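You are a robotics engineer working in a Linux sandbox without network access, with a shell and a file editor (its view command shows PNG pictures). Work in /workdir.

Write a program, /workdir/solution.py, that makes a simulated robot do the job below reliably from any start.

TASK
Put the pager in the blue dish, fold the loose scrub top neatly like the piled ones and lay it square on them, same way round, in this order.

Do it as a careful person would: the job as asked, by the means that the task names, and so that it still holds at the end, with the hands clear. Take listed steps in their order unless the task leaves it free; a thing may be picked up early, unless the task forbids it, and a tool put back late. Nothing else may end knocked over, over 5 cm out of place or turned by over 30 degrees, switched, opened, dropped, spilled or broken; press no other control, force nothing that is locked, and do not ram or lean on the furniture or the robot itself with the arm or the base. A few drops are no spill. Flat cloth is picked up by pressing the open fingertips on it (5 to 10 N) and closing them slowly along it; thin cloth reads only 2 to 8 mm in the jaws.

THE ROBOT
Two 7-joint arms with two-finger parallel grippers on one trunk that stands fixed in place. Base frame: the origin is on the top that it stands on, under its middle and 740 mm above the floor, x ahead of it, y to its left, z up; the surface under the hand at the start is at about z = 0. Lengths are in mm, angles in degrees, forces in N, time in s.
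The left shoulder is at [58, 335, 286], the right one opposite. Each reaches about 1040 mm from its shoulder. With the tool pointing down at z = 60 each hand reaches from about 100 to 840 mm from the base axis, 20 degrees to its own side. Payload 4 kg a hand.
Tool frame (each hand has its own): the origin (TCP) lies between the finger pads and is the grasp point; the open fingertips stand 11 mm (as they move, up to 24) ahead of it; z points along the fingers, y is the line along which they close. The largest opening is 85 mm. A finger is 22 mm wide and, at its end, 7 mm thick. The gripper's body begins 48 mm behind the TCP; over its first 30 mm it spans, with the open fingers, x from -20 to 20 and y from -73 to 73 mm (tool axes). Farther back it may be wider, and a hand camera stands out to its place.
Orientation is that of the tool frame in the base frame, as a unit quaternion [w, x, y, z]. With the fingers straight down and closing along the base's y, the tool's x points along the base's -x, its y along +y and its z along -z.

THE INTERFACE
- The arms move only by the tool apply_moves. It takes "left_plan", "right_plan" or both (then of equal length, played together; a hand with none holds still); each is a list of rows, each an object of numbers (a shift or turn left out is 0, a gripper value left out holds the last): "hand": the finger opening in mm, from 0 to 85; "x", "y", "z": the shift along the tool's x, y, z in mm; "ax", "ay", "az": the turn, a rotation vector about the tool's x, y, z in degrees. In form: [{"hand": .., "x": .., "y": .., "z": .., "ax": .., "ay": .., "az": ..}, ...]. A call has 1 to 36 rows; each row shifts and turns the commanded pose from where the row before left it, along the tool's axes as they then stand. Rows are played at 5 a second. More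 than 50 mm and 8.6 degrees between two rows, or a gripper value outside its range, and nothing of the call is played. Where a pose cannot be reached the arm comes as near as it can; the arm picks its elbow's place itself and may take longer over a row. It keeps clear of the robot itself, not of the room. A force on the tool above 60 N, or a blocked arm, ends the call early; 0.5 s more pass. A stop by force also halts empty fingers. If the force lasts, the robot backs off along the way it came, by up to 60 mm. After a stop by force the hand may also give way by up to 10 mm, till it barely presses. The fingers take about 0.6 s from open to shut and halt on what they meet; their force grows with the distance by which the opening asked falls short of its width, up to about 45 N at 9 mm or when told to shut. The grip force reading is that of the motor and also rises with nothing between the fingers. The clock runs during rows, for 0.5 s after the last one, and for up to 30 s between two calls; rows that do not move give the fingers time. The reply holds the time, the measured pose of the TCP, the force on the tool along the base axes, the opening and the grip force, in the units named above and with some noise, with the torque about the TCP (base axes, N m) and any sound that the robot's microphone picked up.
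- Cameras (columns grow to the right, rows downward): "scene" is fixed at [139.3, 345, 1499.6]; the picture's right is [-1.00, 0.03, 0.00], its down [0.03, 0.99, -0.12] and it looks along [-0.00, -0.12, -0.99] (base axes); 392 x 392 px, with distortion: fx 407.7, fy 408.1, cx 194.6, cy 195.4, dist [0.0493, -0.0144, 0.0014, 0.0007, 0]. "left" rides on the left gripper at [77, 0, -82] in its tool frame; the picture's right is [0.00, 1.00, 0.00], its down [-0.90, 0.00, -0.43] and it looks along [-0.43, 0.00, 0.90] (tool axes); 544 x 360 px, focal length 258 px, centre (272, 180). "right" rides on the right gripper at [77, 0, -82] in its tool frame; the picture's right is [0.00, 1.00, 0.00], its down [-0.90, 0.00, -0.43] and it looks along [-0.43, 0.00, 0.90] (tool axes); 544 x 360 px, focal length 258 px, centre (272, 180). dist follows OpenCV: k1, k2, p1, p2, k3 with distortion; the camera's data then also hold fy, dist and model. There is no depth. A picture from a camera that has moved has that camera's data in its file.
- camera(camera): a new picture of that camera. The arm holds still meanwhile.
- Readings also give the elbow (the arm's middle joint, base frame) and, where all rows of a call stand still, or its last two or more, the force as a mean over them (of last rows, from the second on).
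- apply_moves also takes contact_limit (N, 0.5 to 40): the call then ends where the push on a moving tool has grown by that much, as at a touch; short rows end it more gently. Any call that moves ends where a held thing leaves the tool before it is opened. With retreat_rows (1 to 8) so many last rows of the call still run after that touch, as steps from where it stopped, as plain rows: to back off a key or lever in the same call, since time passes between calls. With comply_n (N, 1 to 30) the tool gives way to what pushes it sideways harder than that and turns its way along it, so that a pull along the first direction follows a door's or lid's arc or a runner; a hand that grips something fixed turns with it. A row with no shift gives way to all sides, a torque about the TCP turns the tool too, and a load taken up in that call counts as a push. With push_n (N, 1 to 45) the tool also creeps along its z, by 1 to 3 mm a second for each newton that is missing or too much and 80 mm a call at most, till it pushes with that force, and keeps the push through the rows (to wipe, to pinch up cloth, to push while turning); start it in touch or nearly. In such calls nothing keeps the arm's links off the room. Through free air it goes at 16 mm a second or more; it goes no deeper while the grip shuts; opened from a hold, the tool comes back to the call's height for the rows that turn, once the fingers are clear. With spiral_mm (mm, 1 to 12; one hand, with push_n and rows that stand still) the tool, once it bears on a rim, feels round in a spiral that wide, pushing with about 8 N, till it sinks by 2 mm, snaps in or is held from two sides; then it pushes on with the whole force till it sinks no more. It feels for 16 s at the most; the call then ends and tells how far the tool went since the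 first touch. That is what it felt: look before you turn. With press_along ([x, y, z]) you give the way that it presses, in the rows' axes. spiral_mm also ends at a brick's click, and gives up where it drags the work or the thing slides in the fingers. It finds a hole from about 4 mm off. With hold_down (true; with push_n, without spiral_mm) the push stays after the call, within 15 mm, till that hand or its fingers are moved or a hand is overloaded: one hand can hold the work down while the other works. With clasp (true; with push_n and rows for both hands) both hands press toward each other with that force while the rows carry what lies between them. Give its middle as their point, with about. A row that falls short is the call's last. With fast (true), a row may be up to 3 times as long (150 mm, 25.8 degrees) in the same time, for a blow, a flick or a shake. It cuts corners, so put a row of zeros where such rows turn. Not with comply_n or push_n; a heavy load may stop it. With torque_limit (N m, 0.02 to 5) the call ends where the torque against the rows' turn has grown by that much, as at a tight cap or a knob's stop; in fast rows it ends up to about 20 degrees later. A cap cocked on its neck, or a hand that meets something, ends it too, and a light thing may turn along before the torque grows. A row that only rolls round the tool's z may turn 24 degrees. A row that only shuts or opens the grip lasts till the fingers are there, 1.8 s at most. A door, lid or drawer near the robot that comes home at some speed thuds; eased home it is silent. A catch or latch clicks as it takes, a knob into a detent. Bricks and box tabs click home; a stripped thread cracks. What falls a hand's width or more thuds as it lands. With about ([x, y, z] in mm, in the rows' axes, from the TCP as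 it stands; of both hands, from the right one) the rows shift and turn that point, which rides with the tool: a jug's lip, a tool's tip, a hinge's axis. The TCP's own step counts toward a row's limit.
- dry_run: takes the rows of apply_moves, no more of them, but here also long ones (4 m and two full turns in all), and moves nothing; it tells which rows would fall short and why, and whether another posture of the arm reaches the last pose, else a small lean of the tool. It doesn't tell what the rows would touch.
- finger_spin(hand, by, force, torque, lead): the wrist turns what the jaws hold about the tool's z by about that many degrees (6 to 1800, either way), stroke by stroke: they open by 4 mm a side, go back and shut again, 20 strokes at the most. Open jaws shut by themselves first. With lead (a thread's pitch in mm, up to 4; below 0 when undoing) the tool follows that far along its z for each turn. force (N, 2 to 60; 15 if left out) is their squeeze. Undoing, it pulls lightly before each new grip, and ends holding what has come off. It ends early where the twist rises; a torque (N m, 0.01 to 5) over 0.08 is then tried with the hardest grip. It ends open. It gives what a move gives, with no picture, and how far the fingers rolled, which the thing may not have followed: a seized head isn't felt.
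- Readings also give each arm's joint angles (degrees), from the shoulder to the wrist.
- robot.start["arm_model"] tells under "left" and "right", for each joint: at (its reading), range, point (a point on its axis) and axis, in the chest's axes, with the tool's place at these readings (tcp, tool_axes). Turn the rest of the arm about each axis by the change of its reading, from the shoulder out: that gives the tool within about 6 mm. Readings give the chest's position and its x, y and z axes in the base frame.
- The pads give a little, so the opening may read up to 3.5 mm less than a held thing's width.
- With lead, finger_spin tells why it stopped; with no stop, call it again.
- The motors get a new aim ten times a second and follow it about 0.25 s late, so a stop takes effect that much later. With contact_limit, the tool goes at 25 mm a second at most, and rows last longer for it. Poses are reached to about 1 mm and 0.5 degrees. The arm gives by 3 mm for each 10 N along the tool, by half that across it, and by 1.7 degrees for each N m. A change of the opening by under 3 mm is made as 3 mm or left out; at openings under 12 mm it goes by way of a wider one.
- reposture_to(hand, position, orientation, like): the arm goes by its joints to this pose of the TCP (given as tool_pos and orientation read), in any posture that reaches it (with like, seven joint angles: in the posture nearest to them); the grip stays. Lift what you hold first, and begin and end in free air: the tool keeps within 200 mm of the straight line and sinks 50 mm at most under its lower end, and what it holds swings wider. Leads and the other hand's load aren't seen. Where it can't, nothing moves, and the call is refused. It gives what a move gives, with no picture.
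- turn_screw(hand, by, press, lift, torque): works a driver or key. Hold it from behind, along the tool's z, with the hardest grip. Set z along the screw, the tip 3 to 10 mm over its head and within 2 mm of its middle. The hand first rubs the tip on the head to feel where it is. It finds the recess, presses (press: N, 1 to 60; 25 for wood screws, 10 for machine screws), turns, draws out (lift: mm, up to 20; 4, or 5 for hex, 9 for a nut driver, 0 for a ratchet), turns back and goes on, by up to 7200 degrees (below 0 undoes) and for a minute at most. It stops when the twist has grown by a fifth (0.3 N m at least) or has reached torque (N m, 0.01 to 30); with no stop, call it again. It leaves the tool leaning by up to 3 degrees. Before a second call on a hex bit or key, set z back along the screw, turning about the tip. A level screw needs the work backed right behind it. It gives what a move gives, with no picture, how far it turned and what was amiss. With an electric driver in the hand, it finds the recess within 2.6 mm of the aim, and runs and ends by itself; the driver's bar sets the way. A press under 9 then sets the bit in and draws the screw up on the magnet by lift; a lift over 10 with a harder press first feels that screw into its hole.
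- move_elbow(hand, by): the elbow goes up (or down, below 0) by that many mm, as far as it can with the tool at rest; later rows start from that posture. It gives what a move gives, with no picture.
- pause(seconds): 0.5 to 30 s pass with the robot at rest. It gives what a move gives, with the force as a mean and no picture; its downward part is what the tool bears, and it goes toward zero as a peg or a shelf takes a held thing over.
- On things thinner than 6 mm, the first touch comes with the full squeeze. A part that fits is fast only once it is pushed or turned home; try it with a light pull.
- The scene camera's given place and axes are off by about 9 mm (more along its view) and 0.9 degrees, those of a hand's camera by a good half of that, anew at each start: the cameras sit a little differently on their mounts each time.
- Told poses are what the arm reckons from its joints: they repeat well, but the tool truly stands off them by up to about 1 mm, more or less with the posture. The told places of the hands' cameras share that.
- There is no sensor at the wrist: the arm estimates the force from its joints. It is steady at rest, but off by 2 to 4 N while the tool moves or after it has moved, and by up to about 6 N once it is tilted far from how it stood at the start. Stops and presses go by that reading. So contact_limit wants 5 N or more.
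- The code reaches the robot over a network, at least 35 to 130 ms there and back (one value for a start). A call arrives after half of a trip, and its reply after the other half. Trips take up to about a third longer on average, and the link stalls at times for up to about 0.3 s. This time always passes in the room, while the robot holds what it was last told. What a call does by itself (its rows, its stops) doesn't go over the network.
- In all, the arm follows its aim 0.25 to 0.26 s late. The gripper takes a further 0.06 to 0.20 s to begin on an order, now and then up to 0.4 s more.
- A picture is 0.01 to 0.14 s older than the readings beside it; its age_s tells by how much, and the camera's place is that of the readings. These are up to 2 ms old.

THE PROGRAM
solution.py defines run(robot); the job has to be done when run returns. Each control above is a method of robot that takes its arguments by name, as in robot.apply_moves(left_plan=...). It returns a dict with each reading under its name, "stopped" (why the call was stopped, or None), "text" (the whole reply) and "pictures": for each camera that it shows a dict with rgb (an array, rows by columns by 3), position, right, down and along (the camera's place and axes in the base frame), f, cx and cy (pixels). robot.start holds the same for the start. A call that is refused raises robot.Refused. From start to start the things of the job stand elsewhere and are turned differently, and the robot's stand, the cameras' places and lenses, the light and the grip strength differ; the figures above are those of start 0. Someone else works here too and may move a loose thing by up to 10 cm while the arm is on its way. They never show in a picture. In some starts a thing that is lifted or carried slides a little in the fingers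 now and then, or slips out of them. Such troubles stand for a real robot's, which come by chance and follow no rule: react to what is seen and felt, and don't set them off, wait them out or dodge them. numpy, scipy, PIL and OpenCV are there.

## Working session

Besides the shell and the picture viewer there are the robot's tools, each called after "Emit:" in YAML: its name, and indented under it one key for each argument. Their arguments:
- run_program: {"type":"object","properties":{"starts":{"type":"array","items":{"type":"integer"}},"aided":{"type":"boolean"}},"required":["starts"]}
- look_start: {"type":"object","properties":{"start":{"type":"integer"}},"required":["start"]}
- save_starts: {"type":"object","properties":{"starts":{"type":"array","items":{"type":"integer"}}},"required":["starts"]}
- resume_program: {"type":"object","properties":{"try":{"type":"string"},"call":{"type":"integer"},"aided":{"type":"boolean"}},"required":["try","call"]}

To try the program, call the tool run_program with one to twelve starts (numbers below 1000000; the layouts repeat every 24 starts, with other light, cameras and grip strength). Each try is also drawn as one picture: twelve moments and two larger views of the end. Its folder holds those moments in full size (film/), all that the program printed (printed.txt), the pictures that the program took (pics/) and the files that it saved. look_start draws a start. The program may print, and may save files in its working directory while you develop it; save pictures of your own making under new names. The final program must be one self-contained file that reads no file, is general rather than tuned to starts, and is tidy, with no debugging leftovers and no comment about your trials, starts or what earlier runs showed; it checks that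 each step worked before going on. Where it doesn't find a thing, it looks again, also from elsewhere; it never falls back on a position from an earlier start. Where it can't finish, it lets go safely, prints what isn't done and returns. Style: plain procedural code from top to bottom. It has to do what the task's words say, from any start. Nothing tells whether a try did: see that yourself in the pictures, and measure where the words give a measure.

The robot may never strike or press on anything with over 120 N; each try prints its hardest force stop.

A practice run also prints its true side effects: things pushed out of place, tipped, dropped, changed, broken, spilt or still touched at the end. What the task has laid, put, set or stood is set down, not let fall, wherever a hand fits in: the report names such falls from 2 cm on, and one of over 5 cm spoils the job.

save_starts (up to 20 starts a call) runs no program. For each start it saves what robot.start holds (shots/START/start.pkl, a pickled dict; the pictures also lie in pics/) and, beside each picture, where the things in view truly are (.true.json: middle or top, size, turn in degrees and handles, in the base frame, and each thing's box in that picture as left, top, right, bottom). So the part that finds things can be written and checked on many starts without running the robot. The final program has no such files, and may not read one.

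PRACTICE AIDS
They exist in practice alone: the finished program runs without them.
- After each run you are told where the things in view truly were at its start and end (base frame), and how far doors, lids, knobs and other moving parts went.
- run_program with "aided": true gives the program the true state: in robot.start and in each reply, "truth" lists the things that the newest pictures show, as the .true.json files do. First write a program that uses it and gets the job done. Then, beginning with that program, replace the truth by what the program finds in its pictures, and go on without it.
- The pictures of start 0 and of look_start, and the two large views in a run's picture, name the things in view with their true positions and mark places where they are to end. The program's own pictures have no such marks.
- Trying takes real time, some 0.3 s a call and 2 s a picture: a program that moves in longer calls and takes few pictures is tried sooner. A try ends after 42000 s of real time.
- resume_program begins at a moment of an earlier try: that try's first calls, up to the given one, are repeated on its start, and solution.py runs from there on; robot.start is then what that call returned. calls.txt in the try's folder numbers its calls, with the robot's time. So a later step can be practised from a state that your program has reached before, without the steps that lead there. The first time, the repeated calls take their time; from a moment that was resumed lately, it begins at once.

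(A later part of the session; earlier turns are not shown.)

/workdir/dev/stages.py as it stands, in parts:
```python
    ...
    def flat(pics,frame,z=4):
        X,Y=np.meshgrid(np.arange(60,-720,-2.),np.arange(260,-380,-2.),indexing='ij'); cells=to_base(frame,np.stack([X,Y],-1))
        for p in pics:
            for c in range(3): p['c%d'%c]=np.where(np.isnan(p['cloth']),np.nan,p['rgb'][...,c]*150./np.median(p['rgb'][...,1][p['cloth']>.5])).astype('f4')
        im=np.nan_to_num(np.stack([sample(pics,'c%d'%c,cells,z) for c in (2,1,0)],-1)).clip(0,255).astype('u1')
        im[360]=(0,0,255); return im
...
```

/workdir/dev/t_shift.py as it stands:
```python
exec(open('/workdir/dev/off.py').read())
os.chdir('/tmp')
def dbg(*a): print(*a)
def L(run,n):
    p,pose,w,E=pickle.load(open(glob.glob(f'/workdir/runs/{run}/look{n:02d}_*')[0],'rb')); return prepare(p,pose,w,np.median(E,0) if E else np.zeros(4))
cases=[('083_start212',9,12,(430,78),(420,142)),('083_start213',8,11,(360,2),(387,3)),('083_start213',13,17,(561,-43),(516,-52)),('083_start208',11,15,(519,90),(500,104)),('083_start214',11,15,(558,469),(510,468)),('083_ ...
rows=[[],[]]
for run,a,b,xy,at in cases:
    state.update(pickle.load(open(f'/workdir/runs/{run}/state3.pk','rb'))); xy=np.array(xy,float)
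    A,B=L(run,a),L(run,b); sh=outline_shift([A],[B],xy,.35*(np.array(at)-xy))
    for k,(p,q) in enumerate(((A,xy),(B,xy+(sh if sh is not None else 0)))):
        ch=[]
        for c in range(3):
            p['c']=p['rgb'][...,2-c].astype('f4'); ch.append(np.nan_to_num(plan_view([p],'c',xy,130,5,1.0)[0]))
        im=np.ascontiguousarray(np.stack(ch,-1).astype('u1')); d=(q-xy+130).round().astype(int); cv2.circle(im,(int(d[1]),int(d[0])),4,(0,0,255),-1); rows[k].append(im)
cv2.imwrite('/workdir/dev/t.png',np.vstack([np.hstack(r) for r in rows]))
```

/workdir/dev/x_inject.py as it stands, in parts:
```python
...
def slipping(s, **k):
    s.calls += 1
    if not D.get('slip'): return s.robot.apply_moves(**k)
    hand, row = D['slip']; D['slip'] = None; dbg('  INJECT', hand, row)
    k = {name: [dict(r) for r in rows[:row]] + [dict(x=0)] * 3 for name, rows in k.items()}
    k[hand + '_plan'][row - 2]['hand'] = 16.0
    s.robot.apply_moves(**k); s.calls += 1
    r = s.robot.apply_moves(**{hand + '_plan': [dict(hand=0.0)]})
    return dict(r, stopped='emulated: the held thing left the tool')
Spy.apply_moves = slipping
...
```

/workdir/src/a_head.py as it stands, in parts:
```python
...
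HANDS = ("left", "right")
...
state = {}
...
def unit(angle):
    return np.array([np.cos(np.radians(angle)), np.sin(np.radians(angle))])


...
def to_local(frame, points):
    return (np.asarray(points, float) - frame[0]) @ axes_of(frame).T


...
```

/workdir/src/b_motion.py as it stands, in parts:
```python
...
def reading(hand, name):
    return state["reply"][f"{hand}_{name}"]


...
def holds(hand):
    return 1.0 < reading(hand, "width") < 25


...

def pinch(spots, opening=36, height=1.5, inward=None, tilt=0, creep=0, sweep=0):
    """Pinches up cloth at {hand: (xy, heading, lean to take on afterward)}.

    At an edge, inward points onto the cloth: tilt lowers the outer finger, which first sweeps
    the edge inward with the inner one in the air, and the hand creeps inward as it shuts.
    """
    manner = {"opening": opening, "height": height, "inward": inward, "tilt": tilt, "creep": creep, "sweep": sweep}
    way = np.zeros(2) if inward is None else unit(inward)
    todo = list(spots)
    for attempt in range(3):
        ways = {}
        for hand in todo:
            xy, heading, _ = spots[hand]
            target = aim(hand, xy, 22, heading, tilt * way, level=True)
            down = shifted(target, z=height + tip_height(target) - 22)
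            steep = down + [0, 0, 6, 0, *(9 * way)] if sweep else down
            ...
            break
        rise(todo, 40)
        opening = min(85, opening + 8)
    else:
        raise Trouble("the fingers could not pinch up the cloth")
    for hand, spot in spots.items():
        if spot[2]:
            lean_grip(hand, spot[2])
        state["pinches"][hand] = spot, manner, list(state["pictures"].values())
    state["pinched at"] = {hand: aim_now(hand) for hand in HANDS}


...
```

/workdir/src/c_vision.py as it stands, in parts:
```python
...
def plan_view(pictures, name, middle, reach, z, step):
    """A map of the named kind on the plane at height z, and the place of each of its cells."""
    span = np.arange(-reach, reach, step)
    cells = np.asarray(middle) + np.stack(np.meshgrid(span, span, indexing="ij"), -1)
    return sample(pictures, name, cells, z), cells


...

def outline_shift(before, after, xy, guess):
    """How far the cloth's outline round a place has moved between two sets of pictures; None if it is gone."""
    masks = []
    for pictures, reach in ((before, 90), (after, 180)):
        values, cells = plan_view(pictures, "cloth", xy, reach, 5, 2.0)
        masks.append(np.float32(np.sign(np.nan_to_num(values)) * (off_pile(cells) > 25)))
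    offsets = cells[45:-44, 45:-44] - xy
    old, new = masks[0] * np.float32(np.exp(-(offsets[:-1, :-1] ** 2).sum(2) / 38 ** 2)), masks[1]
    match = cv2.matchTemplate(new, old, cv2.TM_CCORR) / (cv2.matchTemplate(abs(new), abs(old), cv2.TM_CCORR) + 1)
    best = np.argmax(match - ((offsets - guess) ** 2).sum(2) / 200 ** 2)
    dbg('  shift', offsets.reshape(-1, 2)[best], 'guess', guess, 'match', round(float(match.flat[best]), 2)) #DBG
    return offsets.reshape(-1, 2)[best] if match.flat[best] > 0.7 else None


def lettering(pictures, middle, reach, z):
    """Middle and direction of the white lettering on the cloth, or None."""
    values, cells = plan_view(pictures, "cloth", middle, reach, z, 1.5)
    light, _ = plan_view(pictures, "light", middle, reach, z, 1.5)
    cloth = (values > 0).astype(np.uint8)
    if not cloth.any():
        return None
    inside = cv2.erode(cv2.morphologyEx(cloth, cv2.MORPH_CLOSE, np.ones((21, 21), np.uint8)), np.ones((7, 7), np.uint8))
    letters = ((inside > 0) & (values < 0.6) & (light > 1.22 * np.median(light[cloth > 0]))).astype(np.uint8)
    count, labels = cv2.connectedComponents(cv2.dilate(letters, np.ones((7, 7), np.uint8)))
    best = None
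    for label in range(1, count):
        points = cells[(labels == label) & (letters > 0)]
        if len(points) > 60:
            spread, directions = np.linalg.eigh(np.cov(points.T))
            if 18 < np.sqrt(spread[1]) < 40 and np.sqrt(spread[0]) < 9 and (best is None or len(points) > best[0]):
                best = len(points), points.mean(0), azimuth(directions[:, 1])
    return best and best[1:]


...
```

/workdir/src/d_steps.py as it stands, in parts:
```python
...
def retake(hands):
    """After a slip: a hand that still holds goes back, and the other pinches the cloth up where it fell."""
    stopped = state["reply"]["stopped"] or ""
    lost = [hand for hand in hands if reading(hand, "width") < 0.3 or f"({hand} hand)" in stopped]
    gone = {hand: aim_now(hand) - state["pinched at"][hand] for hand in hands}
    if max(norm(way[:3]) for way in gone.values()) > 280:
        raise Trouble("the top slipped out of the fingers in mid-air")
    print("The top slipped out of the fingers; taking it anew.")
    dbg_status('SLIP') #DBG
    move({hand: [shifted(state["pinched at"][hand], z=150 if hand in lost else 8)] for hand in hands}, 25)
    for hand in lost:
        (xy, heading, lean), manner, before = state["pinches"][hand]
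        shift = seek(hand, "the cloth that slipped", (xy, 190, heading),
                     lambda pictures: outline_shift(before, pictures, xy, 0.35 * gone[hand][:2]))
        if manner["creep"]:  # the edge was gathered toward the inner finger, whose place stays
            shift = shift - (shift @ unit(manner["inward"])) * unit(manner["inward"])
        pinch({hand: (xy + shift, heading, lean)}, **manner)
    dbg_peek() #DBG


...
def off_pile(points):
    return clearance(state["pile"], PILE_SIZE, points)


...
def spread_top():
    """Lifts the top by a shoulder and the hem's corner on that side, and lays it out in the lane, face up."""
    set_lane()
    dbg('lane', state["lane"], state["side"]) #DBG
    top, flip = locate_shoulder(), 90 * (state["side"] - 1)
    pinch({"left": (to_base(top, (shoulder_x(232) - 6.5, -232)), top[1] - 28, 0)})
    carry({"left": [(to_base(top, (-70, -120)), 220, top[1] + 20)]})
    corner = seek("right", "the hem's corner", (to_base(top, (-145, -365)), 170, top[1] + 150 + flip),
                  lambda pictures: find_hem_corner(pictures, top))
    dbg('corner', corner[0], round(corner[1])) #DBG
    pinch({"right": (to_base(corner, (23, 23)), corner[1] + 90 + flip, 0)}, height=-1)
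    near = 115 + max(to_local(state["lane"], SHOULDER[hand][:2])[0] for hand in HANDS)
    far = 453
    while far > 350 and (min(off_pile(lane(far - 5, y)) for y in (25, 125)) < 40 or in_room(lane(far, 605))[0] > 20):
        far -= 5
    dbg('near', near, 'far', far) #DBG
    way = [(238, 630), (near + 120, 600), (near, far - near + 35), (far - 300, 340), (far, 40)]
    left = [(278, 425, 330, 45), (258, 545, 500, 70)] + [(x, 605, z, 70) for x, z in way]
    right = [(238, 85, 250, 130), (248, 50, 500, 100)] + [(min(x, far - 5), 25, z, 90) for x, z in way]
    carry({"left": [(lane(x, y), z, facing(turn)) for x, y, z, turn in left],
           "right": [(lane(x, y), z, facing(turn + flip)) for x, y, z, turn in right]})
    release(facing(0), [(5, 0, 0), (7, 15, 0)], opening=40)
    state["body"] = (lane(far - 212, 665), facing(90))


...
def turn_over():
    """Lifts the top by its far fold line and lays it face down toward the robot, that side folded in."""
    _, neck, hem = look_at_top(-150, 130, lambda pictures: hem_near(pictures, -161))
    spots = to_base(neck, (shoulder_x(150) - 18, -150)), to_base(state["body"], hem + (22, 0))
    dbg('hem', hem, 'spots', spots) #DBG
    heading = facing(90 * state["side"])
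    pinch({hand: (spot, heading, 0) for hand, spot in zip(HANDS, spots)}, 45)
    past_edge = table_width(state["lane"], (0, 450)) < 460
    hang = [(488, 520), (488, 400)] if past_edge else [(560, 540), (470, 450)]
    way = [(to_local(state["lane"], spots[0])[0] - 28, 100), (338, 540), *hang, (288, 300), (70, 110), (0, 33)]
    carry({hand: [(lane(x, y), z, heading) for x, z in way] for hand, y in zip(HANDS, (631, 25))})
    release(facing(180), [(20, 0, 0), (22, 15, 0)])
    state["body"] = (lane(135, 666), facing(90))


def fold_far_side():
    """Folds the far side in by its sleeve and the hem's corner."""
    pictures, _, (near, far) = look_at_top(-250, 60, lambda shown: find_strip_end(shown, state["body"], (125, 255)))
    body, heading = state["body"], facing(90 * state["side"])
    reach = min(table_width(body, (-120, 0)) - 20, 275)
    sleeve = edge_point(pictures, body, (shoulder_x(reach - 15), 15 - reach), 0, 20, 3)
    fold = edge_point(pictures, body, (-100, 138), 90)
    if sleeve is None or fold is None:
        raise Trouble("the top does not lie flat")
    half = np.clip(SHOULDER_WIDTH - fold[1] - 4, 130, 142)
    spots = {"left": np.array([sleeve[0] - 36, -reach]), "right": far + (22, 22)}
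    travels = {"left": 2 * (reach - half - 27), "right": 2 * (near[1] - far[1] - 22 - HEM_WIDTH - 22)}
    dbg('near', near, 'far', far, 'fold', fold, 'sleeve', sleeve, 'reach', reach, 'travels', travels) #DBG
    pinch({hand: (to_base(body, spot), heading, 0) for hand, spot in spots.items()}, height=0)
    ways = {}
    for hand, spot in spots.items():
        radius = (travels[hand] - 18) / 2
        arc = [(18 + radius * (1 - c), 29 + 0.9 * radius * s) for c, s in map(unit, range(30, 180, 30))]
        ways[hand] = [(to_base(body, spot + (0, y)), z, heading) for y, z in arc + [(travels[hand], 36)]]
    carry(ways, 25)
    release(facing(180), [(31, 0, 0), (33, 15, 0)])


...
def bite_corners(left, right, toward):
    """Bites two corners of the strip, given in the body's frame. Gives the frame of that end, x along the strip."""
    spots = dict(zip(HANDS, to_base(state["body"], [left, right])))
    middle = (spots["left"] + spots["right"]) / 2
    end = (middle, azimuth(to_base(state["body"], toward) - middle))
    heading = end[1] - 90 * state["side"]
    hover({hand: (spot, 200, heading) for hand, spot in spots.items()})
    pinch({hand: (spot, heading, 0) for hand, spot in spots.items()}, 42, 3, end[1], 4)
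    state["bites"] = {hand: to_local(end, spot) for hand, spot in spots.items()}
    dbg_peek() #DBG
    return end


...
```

View /workdir/dev/t.png

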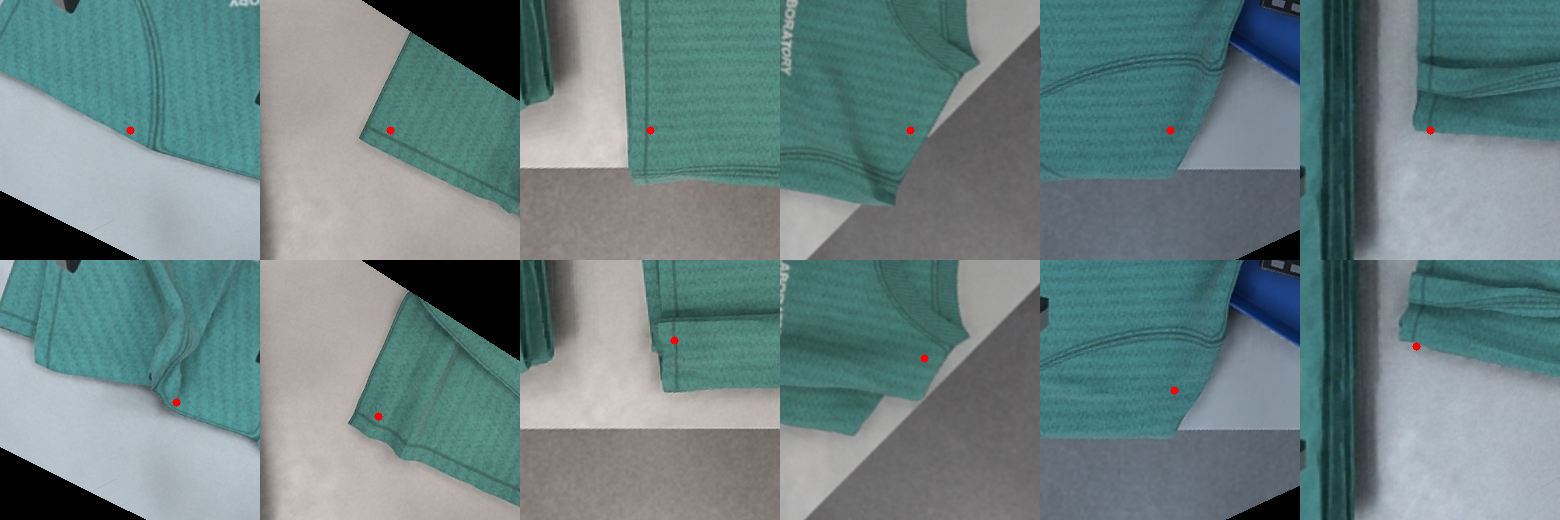

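```bash
cd /workdir; python3 - <<'E'
p='src/c_vision.py'; s=open(p).read()
a=s.index('def outline_shift('); b=s.index('def lettering(')
s=s[:a]+'''def outline_shift(before, after, xy, guess, fixed):
    """How far the cloth's outline round a place has moved between two sets of pictures; None if it is gone.

    Along the direction fixed, if there is one, the guess holds.
    """
    masks = []
    for pictures, reach in ((before, 90), (after, 180)):
        values, cells = plan_view(pictures, "cloth", xy, reach, 5, 2.0)
        masks.append(np.float32(np.sign(np.nan_to_num(values)) * (off_pile(cells) > 25)))
    shifts = cells[45:-44, 45:-44] - xy
    old, new = np.float32((2 * masks[0] + abs(masks[0])) * np.exp(-(shifts[:-1, :-1] ** 2).sum(2) / 45 ** 2)), masks[1]
    match = cv2.matchTemplate(new, old, cv2.TM_CCORR) / (cv2.matchTemplate(abs(new), abs(old), cv2.TM_CCORR) + 1)
    doubt = ((shifts - guess) ** 2).sum(2) / 250 ** 2
    if fixed is not None:
        doubt += ((shifts - guess) @ unit(fixed) / 10) ** 2
    best = np.argmax(match - doubt)
    dbg('  shift', shifts.reshape(-1, 2)[best], 'guess', guess, 'match', round(float(match.flat[best]), 2)) #DBG
    return shifts.reshape(-1, 2)[best] if match.flat[best] > 0.6 else None


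'''+s[b:]
open(p,'w').write(s)
p='src/b_motion.py'; s=open(p).read()
s=s.replace('''def pinch(spots, opening=36, height=1.5, inward=None, tilt=0, creep=0, sweep=0):
    """Pinches up cloth at {hand: (xy, heading, lean to take on afterward)}.
''','''def pinch(spots, opening=36, height=1.5, inward=None, tilt=0, creep=0, sweep=0, corners=()):
    """Pinches up cloth at {hand: (xy, heading, lean to take on afterward)}; corners names the hands at one.
''')
s=s.replace('''    manner = {"opening": opening, "height": height, "inward": inward, "tilt": tilt, "creep": creep, "sweep": sweep}
''','''    manner = (opening, height, inward, tilt, creep, sweep, corners)
''')
s=s.replace('''        state["pinches"][hand] = spot, manner, list(state["pictures"].values())
''','''        fixed = None if hand in corners else spot[1] + 90
        state["pinches"][hand] = spot, manner, fixed, list(state["pictures"].values())
''')
open(p,'w').write(s)
p='src/d_steps.py'; s=open(p).read()
s=s.replace('''        (xy, heading, lean), manner, before = state["pinches"][hand]''','''        (xy, heading, lean), manner, fixed, before = state["pinches"][hand]''')
s=s.replace('''0.35 * gone[hand][:2]))
        if manner["creep"]:  # the edge was gathered toward the inner finger, whose place stays
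            shift = shift - (shift @ unit(manner["inward"])) * unit(manner["inward"])
        pinch({hand: (xy + shift, heading, lean)}, **manner)''','''0.35 * gone[hand][:2], fixed))
        pinch({hand: (xy + shift, heading, lean)}, *manner)''')
s=s.replace('corner[1] + 90 + flip, 0)}, height=-1)','corner[1] + 90 + flip, 0)}, height=-1, corners=["right"])')
s=s.replace('for hand, spot in zip(HANDS, spots)}, 45)','for hand, spot in zip(HANDS, spots)}, 45, corners=["right"])')
s=s.replace('for hand, spot in spots.items()}, height=0)','for hand, spot in spots.items()}, height=0, corners=["right"])')
s=s.replace('for hand, spot in spots.items()}, 42, 3, end[1], 4)','for hand, spot in spots.items()}, 42, 3, end[1], 4, corners=HANDS)')
open(p,'w').write(s)
p='dev/t_shift.py'; s=open(p).read()
s=s.replace("for run,a,b,xy,at in cases:","for (run,a,b,xy,at),fx in zip(cases,(65,None,None,-8,2,None)):").replace("-xy))\n","-xy),fx)\n")
open(p,'w').write(s)
E
grep -n "corners=" src/*.py | cut -c1-150; python3 dev/t_shift.py
```

```text
src/b_motion.py:165:def pinch(spots, opening=36, height=1.5, inward=None, tilt=0, creep=0, sweep=0, corners=()):
src/d_steps.py:305:    pinch({"right": (to_base(corner, (23, 23)), corner[1] + 90 + flip, 0)}, height=-1, corners=["right"])
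src/d_steps.py:356:    pinch({hand: (spot, heading, 0) for hand, spot in zip(HANDS, spots)}, 45, corners=["right"])
src/d_steps.py:378:    pinch({hand: (to_base(body, spot), heading, 0) for hand, spot in spots.items()}, height=0, corners=["right"])
src/d_steps.py:406:    pinch({hand: (spot, heading, 0) for hand, spot in spots.items()}, 42, 3, end[1], 4, corners=HANDS)
  shift [-6. 24.] guess [-3.5 22.4] match 0.93
  shift [ 26. -10.] guess [9.4 0.3] match 0.98
  shift [-52.  30.] guess [-15.7  -3.1] match 0.95
  shift [-12. -38.] guess [-6.6  4.9] match 0.85
  shift [-18.  12.] guess [-16.8  -0.3] match 0.97
  shift [-46.  -8.] guess [-1.  14.7] match 0.91
```

View /workdir/dev/t.png

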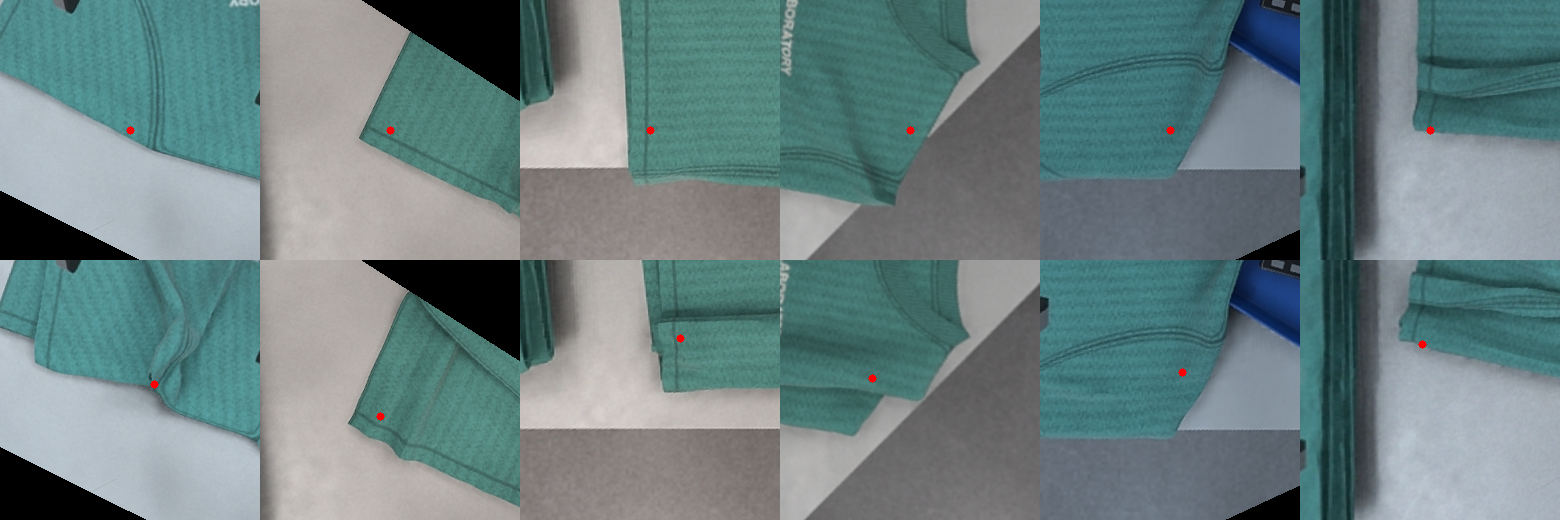

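```bash
cd /workdir; python3 - <<'E'
p='src/c_vision.py'; s=open(p).read()
s=s.replace('''    old, new = np.float32((2 * masks[0] + abs(masks[0])) * np.exp(-(shifts[:-1, :-1] ** 2).sum(2) / 45 ** 2)), masks[1]
''','''    window = np.exp(-(shifts[:-1, :-1] ** 2).sum(2) / (45 if fixed is None else 24) ** 2)
    old, new = np.float32((2 * masks[0] + abs(masks[0])) * window), masks[1]
''')
open(p,'w').write(s)
E
python3 dev/t_shift.py
```

```text
  shift [-8. 24.] guess [-3.5 22.4] match 0.93
  shift [ 26. -10.] guess [9.4 0.3] match 0.98
  shift [-52.  30.] guess [-15.7  -3.1] match 0.95
  shift [-12. -38.] guess [-6.6  4.9] match 0.92
  shift [-18.  12.] guess [-16.8  -0.3] match 0.99
  shift [-46.  -8.] guess [-1.  14.7] match 0.91
```

View /workdir/dev/t.png

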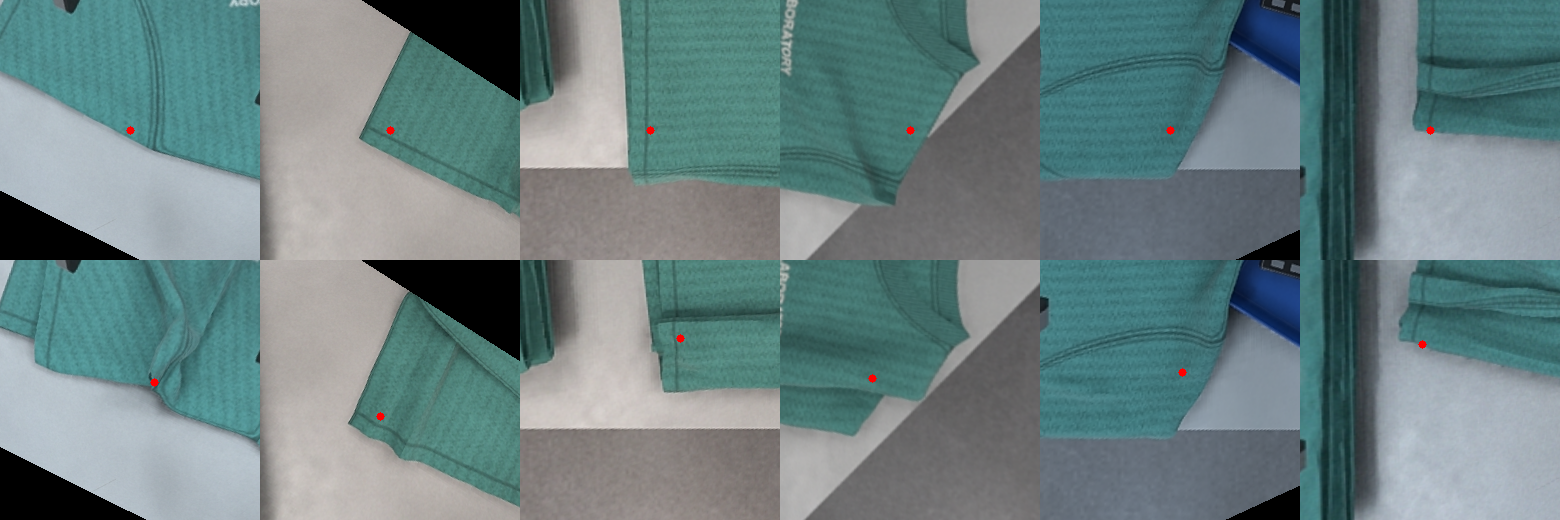

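```bash
cd /workdir; python3 - <<'E'
p='src/c_vision.py'; s=open(p).read()
a=s.index('def outline_shift('); b=s.index('def lettering(')
s=s[:a]+'''def outline_shift(before, after, xy, guess, edge):
    """How far the cloth's outline round a place has moved between two sets of pictures; None if it is gone.

    At a plain edge, which runs in the direction given, the guess counts for more than at a corner.
    """
    masks = []
    for pictures, reach in ((before, 90), (after, 180)):
        values, cells = plan_view(pictures, "cloth", xy, reach, 5, 2.0)
        masks.append(np.float32(np.sign(np.nan_to_num(values)) * (off_pile(cells) > 25)))
    shifts = cells[45:-44, 45:-44] - xy
    window = np.exp(-(shifts[:-1, :-1] ** 2).sum(2) / (45 if edge is None else 24) ** 2)
    old, new = np.float32((2 * masks[0] + abs(masks[0])) * window), masks[1]
    match = cv2.matchTemplate(new, old, cv2.TM_CCORR) / (cv2.matchTemplate(abs(new), abs(old), cv2.TM_CCORR) + 1)
    doubt = (shifts - guess) / 250 if edge is None else to_local((guess, edge), shifts) / (10, 70)
    best = np.argmax(match - (doubt ** 2).sum(2))
    dbg('  shift', shifts.reshape(-1, 2)[best], 'guess', guess, 'match', round(float(match.flat[best]), 2)) #DBG
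    return shifts.reshape(-1, 2)[best] if match.flat[best] > 0.5 else None


'''+s[b:]
open(p,'w').write(s)
for p in ('src/b_motion.py','src/d_steps.py'):
    s=open(p).read()
    s=s.replace('fixed = None if hand','edge = None if hand').replace('manner, fixed,','manner, edge,').replace('[:2], fixed))','[:2], edge))')
    open(p,'w').write(s)
p='dev/x_inject.py'; s=open(p).read()
s=s.replace("k[hand + '_plan'][row - 2]['hand'] = 16.0","k[hand + '_plan'][row - 2]['hand'] = 14.0 + 2 * reading(hand, 'width')").replace("'emulated: the held","f'emulated ({hand} hand): the held")
open(p,'w').write(s)
E
python3 dev/t_shift.py; dev/build.sh; python3 dev/mock.py 2>&1 | tail -2; python3 dev/mock.py B 15 2>&1 | tail -1
cat > dev/inject.txt <<'E'
{212: {(3,0):('left',4), (6,0):('left',4), (8,0):('left',4)},
 213: {(3,1):('right',4), (4,0):('right',5), (8,0):('right',4)},
 208: {(4,0):('left',5), (8,0):('left',4)},
 214: {(4,0):('left',4), (5,0):('left',4), (6,0):('right',5)}}
E
rm -rf dev/var; mkdir dev/var; dev/exp.sh dev/x_inject.py; head -2 runs/083_start212/log.txt
```

```text
  shift [-8. 24.] guess [-3.5 22.4] match 0.93
  shift [ 26. -10.] guess [9.4 0.3] match 0.98
  shift [-52.  30.] guess [-15.7  -3.1] match 0.95
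  shift [-8.  0.] guess [-6.6  4.9] match 0.76
  shift [-16.   4.] guess [-16.8  -0.3] match 0.97
  shift [-46.  -8.] guess [-1.  14.7] match 0.91
1375 solution.py
lettering [-7.2  2.4] 0.04324 overhang [-9.8 -3.1]
The pager is in the dish and the folded top lies on the pile.
The pager is in the dish and the folded top lies on the pile.
built
cwd /workdir/runs/083_start212 212
variant 212 {(3, 0): ('left', 4), (8, 0): ('left', 4)}
```

Emit:
run_program:
  starts: [212,213,208,214]
  aided: true

```text
start 212: the program ran to its end; ended at 251 s after 125 calls; force stops 0; side effects: none; picture: runs/084_start212/film.png
truly, at the start (base frame, mm): pager middle [114.0, -29.0, 10.0], turned 87.0 degrees; dish top [208.0, 620.0, 4.0], turned 112.0 degrees; teal scrub top middle [287.0, 248.0, 7.0], its own corners (two of the hem, then the upper outer ends) [[528.0, 398.0, 2.0], [353.0, -66.0, 2.0], [368.0, -54.0, 5.0], [234.0, 306.0, 9.0]], the middle of its top edge [468.0, 317.0, 6.0], 49% lying open; blue dish middle [208.0, 620.0, 13.0], turned 112.0 degrees; folded teal scrub top middle [398.0, -302.0, 49.0], turned 90.0 degrees; folded teal scrub top middle [388.0, -298.0, 29.0], turned 91.0 degrees; folded teal scrub top middle [381.0, -301.0, 9.0], turned 89.0 degrees
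truly, at the end (base frame, mm): pager middle [208.0, 617.0, 14.0], turned -69.0 degrees; dish top [208.0, 620.0, 4.0], turned 112.0 degrees; teal scrub top middle [331.0, 54.0, 16.0], its own corners (two of the hem, then the upper outer ends) [[435.0, 40.0, 14.0], [325.0, 146.0, 21.0], [413.0, 51.0, 7.0], [466.0, 45.0, 13.0]], the middle of its top edge [408.0, 126.0, 17.0], 24% lying open; folded teal scrub top middle [388.0, -298.0, 29.0], turned 91.0 degrees; folded teal scrub top middle [398.0, -302.0, 49.0], turned 90.0 degrees; folded teal scrub top middle [381.0, -301.0, 9.0], turned 89.0 degrees
The top slipped out of the fingers; taking it anew.
The top slipped out of the fingers; taking it anew.
The top slipped out of the fingers; taking it anew.
Stopped: could not find the cloth that slipped. Not done: laying it on the pile, checking that it lies square.

start 213: the program ran to its end; ended at 141 s after 74 calls; force stops 0; side effects: none; picture: runs/084_start213/film.png
truly, at the start (base frame, mm): pager middle [174.0, -117.0, 10.0], turned 79.0 degrees; dish top [434.0, 658.0, 4.0], turned 53.0 degrees; teal scrub top middle [331.0, 283.0, 7.0], its own corners (two of the hem, then the upper outer ends) [[587.0, 407.0, 2.0], [363.0, -36.0, 2.0], [380.0, -25.0, 5.0], [285.0, 347.0, 9.0]], the middle of its top edge [519.0, 333.0, 6.0], 49% lying open; blue dish middle [434.0, 658.0, 13.0], turned 53.0 degrees; folded teal scrub top middle [367.0, -296.0, 49.0], turned 97.0 degrees; folded teal scrub top middle [358.0, -297.0, 29.0], turned 98.0 degrees; folded teal scrub top middle [353.0, -304.0, 9.0], turned 95.0 degrees
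truly, at the end (base frame, mm): pager middle [436.0, 657.0, 14.0], turned -127.0 degrees; dish top [435.0, 658.0, 4.0], turned 53.0 degrees; teal scrub top middle [305.0, 266.0, 5.0], its own corners (two of the hem, then the upper outer ends) [[456.0, -115.0, 2.0], [190.0, -68.0, 9.0], [342.0, 470.0, 9.0], [616.0, 416.0, 0.0]], the middle of its top edge [277.0, 569.0, 2.0], 71% lying open; blue dish middle [435.0, 658.0, 13.0], turned 53.0 degrees
The top slipped out of the fingers; taking it anew.
The top slipped out of the fingers; taking it anew.
Stopped: could not find the hem. Not done: folding its far side, folding it across, turning the packet, laying it on the pile, checking that it lies square.

start 208: the program ran to its end; ended at 330 s after 160 calls; force stops 0; side effects: none; picture: runs/084_start208/film.png
truly, at the start (base frame, mm): pager middle [467.0, -475.0, 10.0], turned 148.0 degrees; dish top [76.0, 154.0, 4.0], turned 146.0 degrees; teal scrub top middle [306.0, -88.0, 7.0], its own corners (two of the hem, then the upper outer ends) [[390.0, 183.0, 2.0], [561.0, -282.0, 2.0], [565.0, -263.0, 5.0], [228.0, -79.0, 9.0]], the middle of its top edge [397.0, 83.0, 6.0], 49% lying open; folded teal scrub top middle [765.0, -453.0, 49.0], turned 144.0 degrees; blue dish middle [76.0, 154.0, 13.0], turned 146.0 degrees; folded teal scrub top middle [758.0, -459.0, 29.0], turned 145.0 degrees; folded teal scrub top middle [762.0, -469.0, 9.0], turned 142.0 degrees
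truly, at the end (base frame, mm): pager middle [78.0, 151.0, 14.0], turned -34.0 degrees; dish top [76.0, 154.0, 4.0], turned 146.0 degrees; teal scrub top middle [769.0, -449.0, 73.0], its own corners (two of the hem, then the upper outer ends) [[764.0, -547.0, 77.0], [683.0, -510.0, 77.0], [789.0, -519.0, 72.0], [837.0, -514.0, 68.0]], the middle of its top edge [710.0, -552.0, 60.0], 27% lying open
Taking the pager anew: it slipped out of the fingers.
The top slipped out of the fingers; taking it anew.
The top slipped out of the fingers; taking it anew.
Stopped: could not find the lettering. Not done: checking that it lies square.

start 214: the program ran to its end; ended at 293 s after 134 calls; force stops 0; side effects: none; picture: runs/084_start214/film.png
truly, at the start (base frame, mm): pager middle [78.0, -157.0, 10.0], turned -135.0 degrees; dish top [421.0, 606.0, 4.0], turned 59.0 degrees; teal scrub top middle [327.0, 241.0, 7.0], its own corners (two of the hem, then the upper outer ends) [[579.0, 374.0, 2.0], [370.0, -76.0, 2.0], [387.0, -66.0, 5.0], [279.0, 303.0, 9.0]], the middle of its top edge [513.0, 298.0, 6.0], 49% lying open; blue dish middle [421.0, 606.0, 13.0], turned 59.0 degrees; folded teal scrub top middle [400.0, -301.0, 49.0], turned 90.0 degrees; folded teal scrub top middle [391.0, -297.0, 29.0], turned 91.0 degrees; folded teal scrub top middle [384.0, -300.0, 9.0], turned 88.0 degrees
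truly, at the end (base frame, mm): pager middle [426.0, 596.0, 14.0], turned 47.0 degrees; dish top [421.0, 606.0, 4.0], turned 59.0 degrees; teal scrub top middle [404.0, -300.0, 71.0], its own corners (two of the hem, then the upper outer ends) [[259.0, -373.0, 64.0], [262.0, -236.0, 63.0], [353.0, -355.0, 81.0], [329.0, -377.0, 79.0]], the middle of its top edge [228.0, -308.0, 60.0], 28% lying open; folded teal scrub top middle [400.0, -301.0, 49.0], turned 90.0 degrees; folded teal scrub top middle [391.0, -297.0, 29.0], turned 91.0 degrees; folded teal scrub top middle [384.0, -300.0, 9.0], turned 88.0 degrees; long red sample tube middle [497.0, -545.0, 59.0], turned 90.0 degrees; short yellow sample tube middle [497.0, -583.0, 46.0], turned 90.0 degrees
The top slipped out of the fingers; taking it anew.
The top slipped out of the fingers; taking it anew.
The top slipped out of the fingers; taking it anew.
Stopped: the top does not lie square on the pile. Not done: checking that it lies square.
```

```bash
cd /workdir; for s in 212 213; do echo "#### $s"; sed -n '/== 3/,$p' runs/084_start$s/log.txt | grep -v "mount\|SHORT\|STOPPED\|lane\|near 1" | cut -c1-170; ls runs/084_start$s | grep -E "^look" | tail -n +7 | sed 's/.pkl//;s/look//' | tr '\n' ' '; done
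```

```text
#### 212
== 3 spreading the top calls 29 t=56/56
  outline cloth moved [ 0.8 -3.5] 0.8 share 1
  pinch t=68/141  |l [430, 76, 26] w3.2 F[0, -1, 8] j3=-32 |r [397, -296, 220] w85.1 F[2, 1, 0] j3=18
  INJECT left 4
  SLIP t=71/168 STOP |l [421, 141, 133] w0.0 F[0, 0, 1] j3=-33 |r [397, -296, 220] w85.1 F[2, 1, 0] j3=18
   TRUE H- (532 385 2) H+ (364 -59 2) T+ (404 -3 1) T- (236 301 9) neck (470 303 6) top 53
  shift [-14.  28.] guess [-3.3 22.7] match 0.89
  pinch t=83/325  |l [416, 105, 29] w6.1 F[0, 0, 8] j3=-31 |r [397, -296, 220] w85.1 F[2, 1, 0] j3=18
   TRUE H- (537 371 2) H+ (366 -60 2) T+ (409 -4 1) T- (238 295 9) neck (473 290 6) top 48
  carried t=85/364  |l [414, 190, 219] w5.6 F[0, 1, 0] j3=-32 |r [397, -296, 219] w85.1 F[2, 1, 0] j3=18
   TRUE H- (537 371 2) H+ (367 -59 2) T+ (454 189 91) T- (241 304 37) neck (468 292 34) top 220
  outline cloth moved [-2.7 -2.4] 3.1 share 1
corner [366.2 -57.3] 71
  pinch t=93/490  |l [414, 189, 218] w5.6 F[1, 0, 0] j3=-32 |r [354, -26, 26] w4.0 F[0, 0, 10] j3=-4
  carried t=105/660  |l [600, 513, 39] w5.6 F[-1, -2, 0] j3=-4 |r [624, -65, 39] w4.0 F[-1, 0, 0] j3=6
== 4 turning it over calls 52 t=109/693
   TRUE H- (267 -104 2) H+ (626 -83 -53) T+ (542 468 1) T- (347 437 1) neck (403 568 2) top 29
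  outline cloth moved [  5.8 -15.9] -1.9 share 1
neck [400.4 569.3] -1.9
hem [-660.5 -161. ] spots ([551.1 534.4] [594.6 -59.9])
  pinch t=119/760  |l [552, 536, 26] w3.2 F[-1, -1, 8] j3=0 |r [596, -60, 27] w1.9 F[-1, 1, 6] j3=6
  carried t=130/874  |l [146, 519, 34] w3.2 F[1, 0, 1] j3=3 |r [176, -89, 34] w1.6 F[2, 0, 2] j3=0
== 5 folding its far side calls 62 t=133/901
   TRUE H- (575 -40 3) H+ (250 -96 6) T+ (340 453 6) T- (622 481 -23) neck (262 560 2) top 29
  outline cloth moved [ 4.6 16.6] 6.3 share 0.93
neck [262.1 561.8] 6.3
near [-660.5  114.5] far [-623.  -277.5] fold [-100.   129.5] sleeve [ -43.8 -260. ] reach 275 travels {left: 212, right: 142}
  pinch t=146/997  |l [542, 496, 27] w2.9 F[0, -2, 7] j3=-8 |r [550, -23, 26] w1.9 F[-1, 2, 8] j3=12
  carried t=150/1036  |l [328, 485, 34] w2.9 F[0, -1, 2] j3=-7 |r [406, -34, 32] w1.9 F[1, 1, 2] j3=10
== 6 folding it across calls 71 t=154/1081
   TRUE H- (420 -54 11) H+ (266 -97 5) T+ (352 451 5) T- (396 500 13) neck (275 565 2) top 41
  outline cloth moved [  3.6 -11.9] 7.2 share 0.85
neck [273.8 566.1] 7.2
strip ([-667.   112.5] [-646.5 -173.5]) ([-150.  127.] [-150.  -147.5]) ([ -40.  -144.5] [ -70.  -145.5] [-100.  -146.5] [-130.  -147.5])
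  pinch t=169/1184  |l [476, -57, 27] w8.3 F[0, 1, 8] j3=-36 |r [203, -92, 26] w6.7 F[1, 2, 7] j3=1
   TRUE H- (427 -67 11) H+ (262 -95 15) T+ (352 438 5) T- (397 487 13) neck (275 555 2) top 38
  INJECT left 4
  SLIP t=172/1217 STOP |l [468, -23, 126] w0.0 F[0, -2, 0] j3=-42 |r [200, -55, 136] w2.4 F[1, 1, 0] j3=28
   TRUE H- (402 -63 14) H+ (257 -91 15) T+ (352 438 5) T- (397 486 13) neck (275 555 2) top 41
  shift [-28.  -6.] guess [-2.8 11.3] match 0.91
  pinch t=185/1361  |l [447, -63, 27] w7.2 F[0, 1, 8] j3=-36 |r [204, -91, 34] w2.4 F[0, 1, 2] j3=6
   TRUE H- (406 -70 22) H+ (254 -95 15) T+ (355 429 5) T- (402 476 13) neck (282 549 2) top 39
  carried t=191/1423  |l [463, 47, 281] w4.0 F[0, -2, 1] j3=-48 |r [192, 25, 293] w2.4 F[1, 0, 1] j3=29
   TRUE H- (413 75 245) H+ (248 20 271) T+ (390 172 5) T- (438 217 13) neck (320 293 2) top 291
  outline cloth moved [-15.7 -17.3] 0 share 0.91
mid-arc [320.9 293.1] ([-110.   140.5] [-110.  -139.5]) axis 95.36 91.61
  carried t=194/1457  |l [467, 183, 43] w4.0 F[0, -2, 2] j3=-37 |r [195, 185, 41] w2.4 F[1, 0, 2] j3=24
== 7 turning the packet calls 95 t=198/1500
turn 18
  slid t=206/1556  |l [413, 118, 28] w60.0 F[-1, 1, 2] j3=-33 |r [207, 52, 27] w60.8 F[1, 0, 2] j3=22
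== 8 laying it on the pile calls 99 t=207/1569
   untwist left [331.  92. 440. -60.   3.  -5.] (-25.6 18.5 -90.5 78.8 19.1 94.7 -1.2)
   -> (21.1 3.1 -19.5 79.4 -0.9 92.1 19.4)
   untwist right [ 396. -296.  440.  -89.    0.   -6.] (74.2 6.5 73.3 79.9 -0.5 98.3 -90.3)
   -> (40.4 3.7 31.9 79.2 4.2 98.3 -97.2)
   TRUE H- (456 53 18) H+ (392 212 10) T+ (406 70 5) T- (469 51 11) neck (476 190 2) top 49
   CORNERS ((169 -128 12) (148 150 13) (-174 130 3) (-166 -153 26)) neck (174 12) H ((88 -96) (112 73)) 0.31
  packet L 374 W 292 291 [[   3.5  146.5]
 [   1.5 -136.5]]
packet ([479.5 182. ] 34.51) length 354.3 near [[  -0.5  149.5]
 [  -2.5 -131.5]]
inside 18.66
  pinch t=237/1670  |l [343, 218, 30] w8.0 F[3, -1, 8] j3=-8 |r [454, 59, 34] w7.2 F[2, 3, 9] j3=34
   TRUE H- (451 51 8) H+ (357 194 38) T+ (404 70 5) T- (457 47 10) neck (409 154 17) top 56
   CORNERS ((83 -144 26) (82 136 30) (-172 131 4) (-166 -153 27)) neck (98 14) H ((83 -95) (73 75)) 0.24
  INJECT left 4
  SLIP t=240/1730 STOP |l [314, 200, 134] w0.0 F[0, 0, 0] j3=2 |r [427, 36, 131] w6.7 F[1, 1, 0] j3=39
   TRUE H- (451 51 15) H+ (323 146 21) T+ (414 55 7) T- (457 46 19) neck (404 125 19) top 74
   CORNERS ((84 -145 28) (87 117 2) (-153 130 4) (-168 -155 24)) neck (79 -8) H ((83 -95) (19 50)) 0.23
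  shift [ -2. -20.] guess [-9.2 -5.6] match 0.02
  not seen: the cloth that slipped
  shift [  0. -22.] guess [-9.2 -5.6] match 0.01
  not seen: the cloth that slipped
  shift [  0. -22.] guess [-9.2 -5.6] match 0.18
  not seen: the cloth that slipped
06_1_l 07_1_l 08_2_r 09_3_l 10_3_l 13_3_r 14_4_l 15_4_r 16_5_l 17_5_r 18_6_l 19_6_r 22_6_l 25_6_l 26_6_r 27_8_r 28_8_r 29_8_l 30_8_l 31_8_r 34_8_l 35_8_l 36_8_l #### 213
== 3 spreading the top calls 25 t=45/44
  outline cloth moved [-0.4  0.9] 0.4 share 1
  pinch t=56/127  |l [458, 101, 26] w2.0 F[0, 0, 7] j3=-11 |r [368, -289, 220] w85.3 F[0, -1, 1] j3=24
  carried t=58/164  |l [451, 215, 217] w1.5 F[0, 1, 0] j3=-2 |r [368, -289, 220] w85.3 F[0, -1, 1] j3=24
   TRUE H- (589 392 2) H+ (369 -33 2) T+ (476 164 73) T- (286 341 10) neck (517 323 28) top 203
  outline cloth moved [-2.6 -2.4] 0.9 share 1
corner [367.9 -31. ] 63
  pinch t=66/285  |l [451, 214, 217] w1.5 F[1, 0, -1] j3=-2 |r [358, 2, 26] w4.3 F[-2, 2, 8] j3=2
  INJECT right 4
  SLIP t=70/338 STOP |l [442, 290, 281] w1.5 F[-1, 1, -2] j3=4 |r [386, 4, 150] w0.0 F[-1, -1, 1] j3=6
   TRUE H- (593 395 2) H+ (376 -49 3) T+ (461 165 81) T- (293 328 12) neck (521 325 37) top 211
  shift [  8. -12.] guess [9.6 0.6] match 0.96
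  pinch t=78/470  |l [451, 215, 225] w1.5 F[0, 2, 0] j3=-2 |r [366, -10, 26] w3.6 F[1, 0, 8] j3=2
   TRUE H- (596 383 2) H+ (378 -36 2) T+ (461 162 82) T- (293 322 12) neck (523 313 32) top 211
  carried t=89/635  |l [605, 534, 39] w1.5 F[-2, 0, 0] j3=21 |r [620, -48, 40] w3.6 F[-1, 0, 0] j3=11
== 4 turning it over calls 48 t=95/667
   TRUE H- (259 -111 2) H+ (629 -69 -50) T+ (523 458 1) T- (362 407 1) neck (370 562 2) top 22
  outline cloth moved [-21.4  22.6] -1 share 0.86
neck [368.8 563.9] -1
hem [-647.5 -161. ] spots ([519.4 528.9] [551.5 -55.6])
  pinch t=104/720  |l [522, 530, 26] w3.2 F[1, 1, 7] j3=23 |r [553, -56, 26] w3.2 F[-1, 0, 8] j3=11
  INJECT right 5
  SLIP t=107/753 STOP |l [489, 554, 163] w3.2 F[-1, -1, -1] j3=28 |r [510, -51, 164] w0.0 F[-1, 1, -1] j3=12
   TRUE H- (296 -79 2) H+ (509 -35 2) T+ (474 484 1) T- (394 419 1) neck (422 576 7) top 41
  shift [-32.  36.] guess [-14.8   1.8] match 0.96
  pinch t=120/939  |l [522, 530, 36] w3.2 F[-1, 0, 5] j3=23 |r [520, -18, 29] w6.9 F[-1, -1, 7] j3=10
   TRUE H- (308 -81 2) H+ (523 -34 1) T+ (474 484 1) T- (395 419 1) neck (422 576 7) top 41
  carried t=130/1072  |l [152, 547, 34] w3.2 F[0, 0, 1] j3=22 |r [173, -62, 35] w6.4 F[0, 0, 5] j3=5
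== 5 folding its far side calls 67 t=134/1117
   TRUE H- (456 -115 2) H+ (190 -68 9) T+ (342 470 9) T- (616 416 0) neck (277 569 2) top 32
  outline cloth moved [-12.7  10.8] -5.1 share 1
neck [274.3 570.2] -5.1
  not seen: the hem
  not seen: the hem
  not seen: the hem
06_2_r 07_3_l 08_3_r 09_3_r 12_4_l 13_4_r 14_4_r 17_5_l 18_5_r 19_5_r 20_5_r 
```

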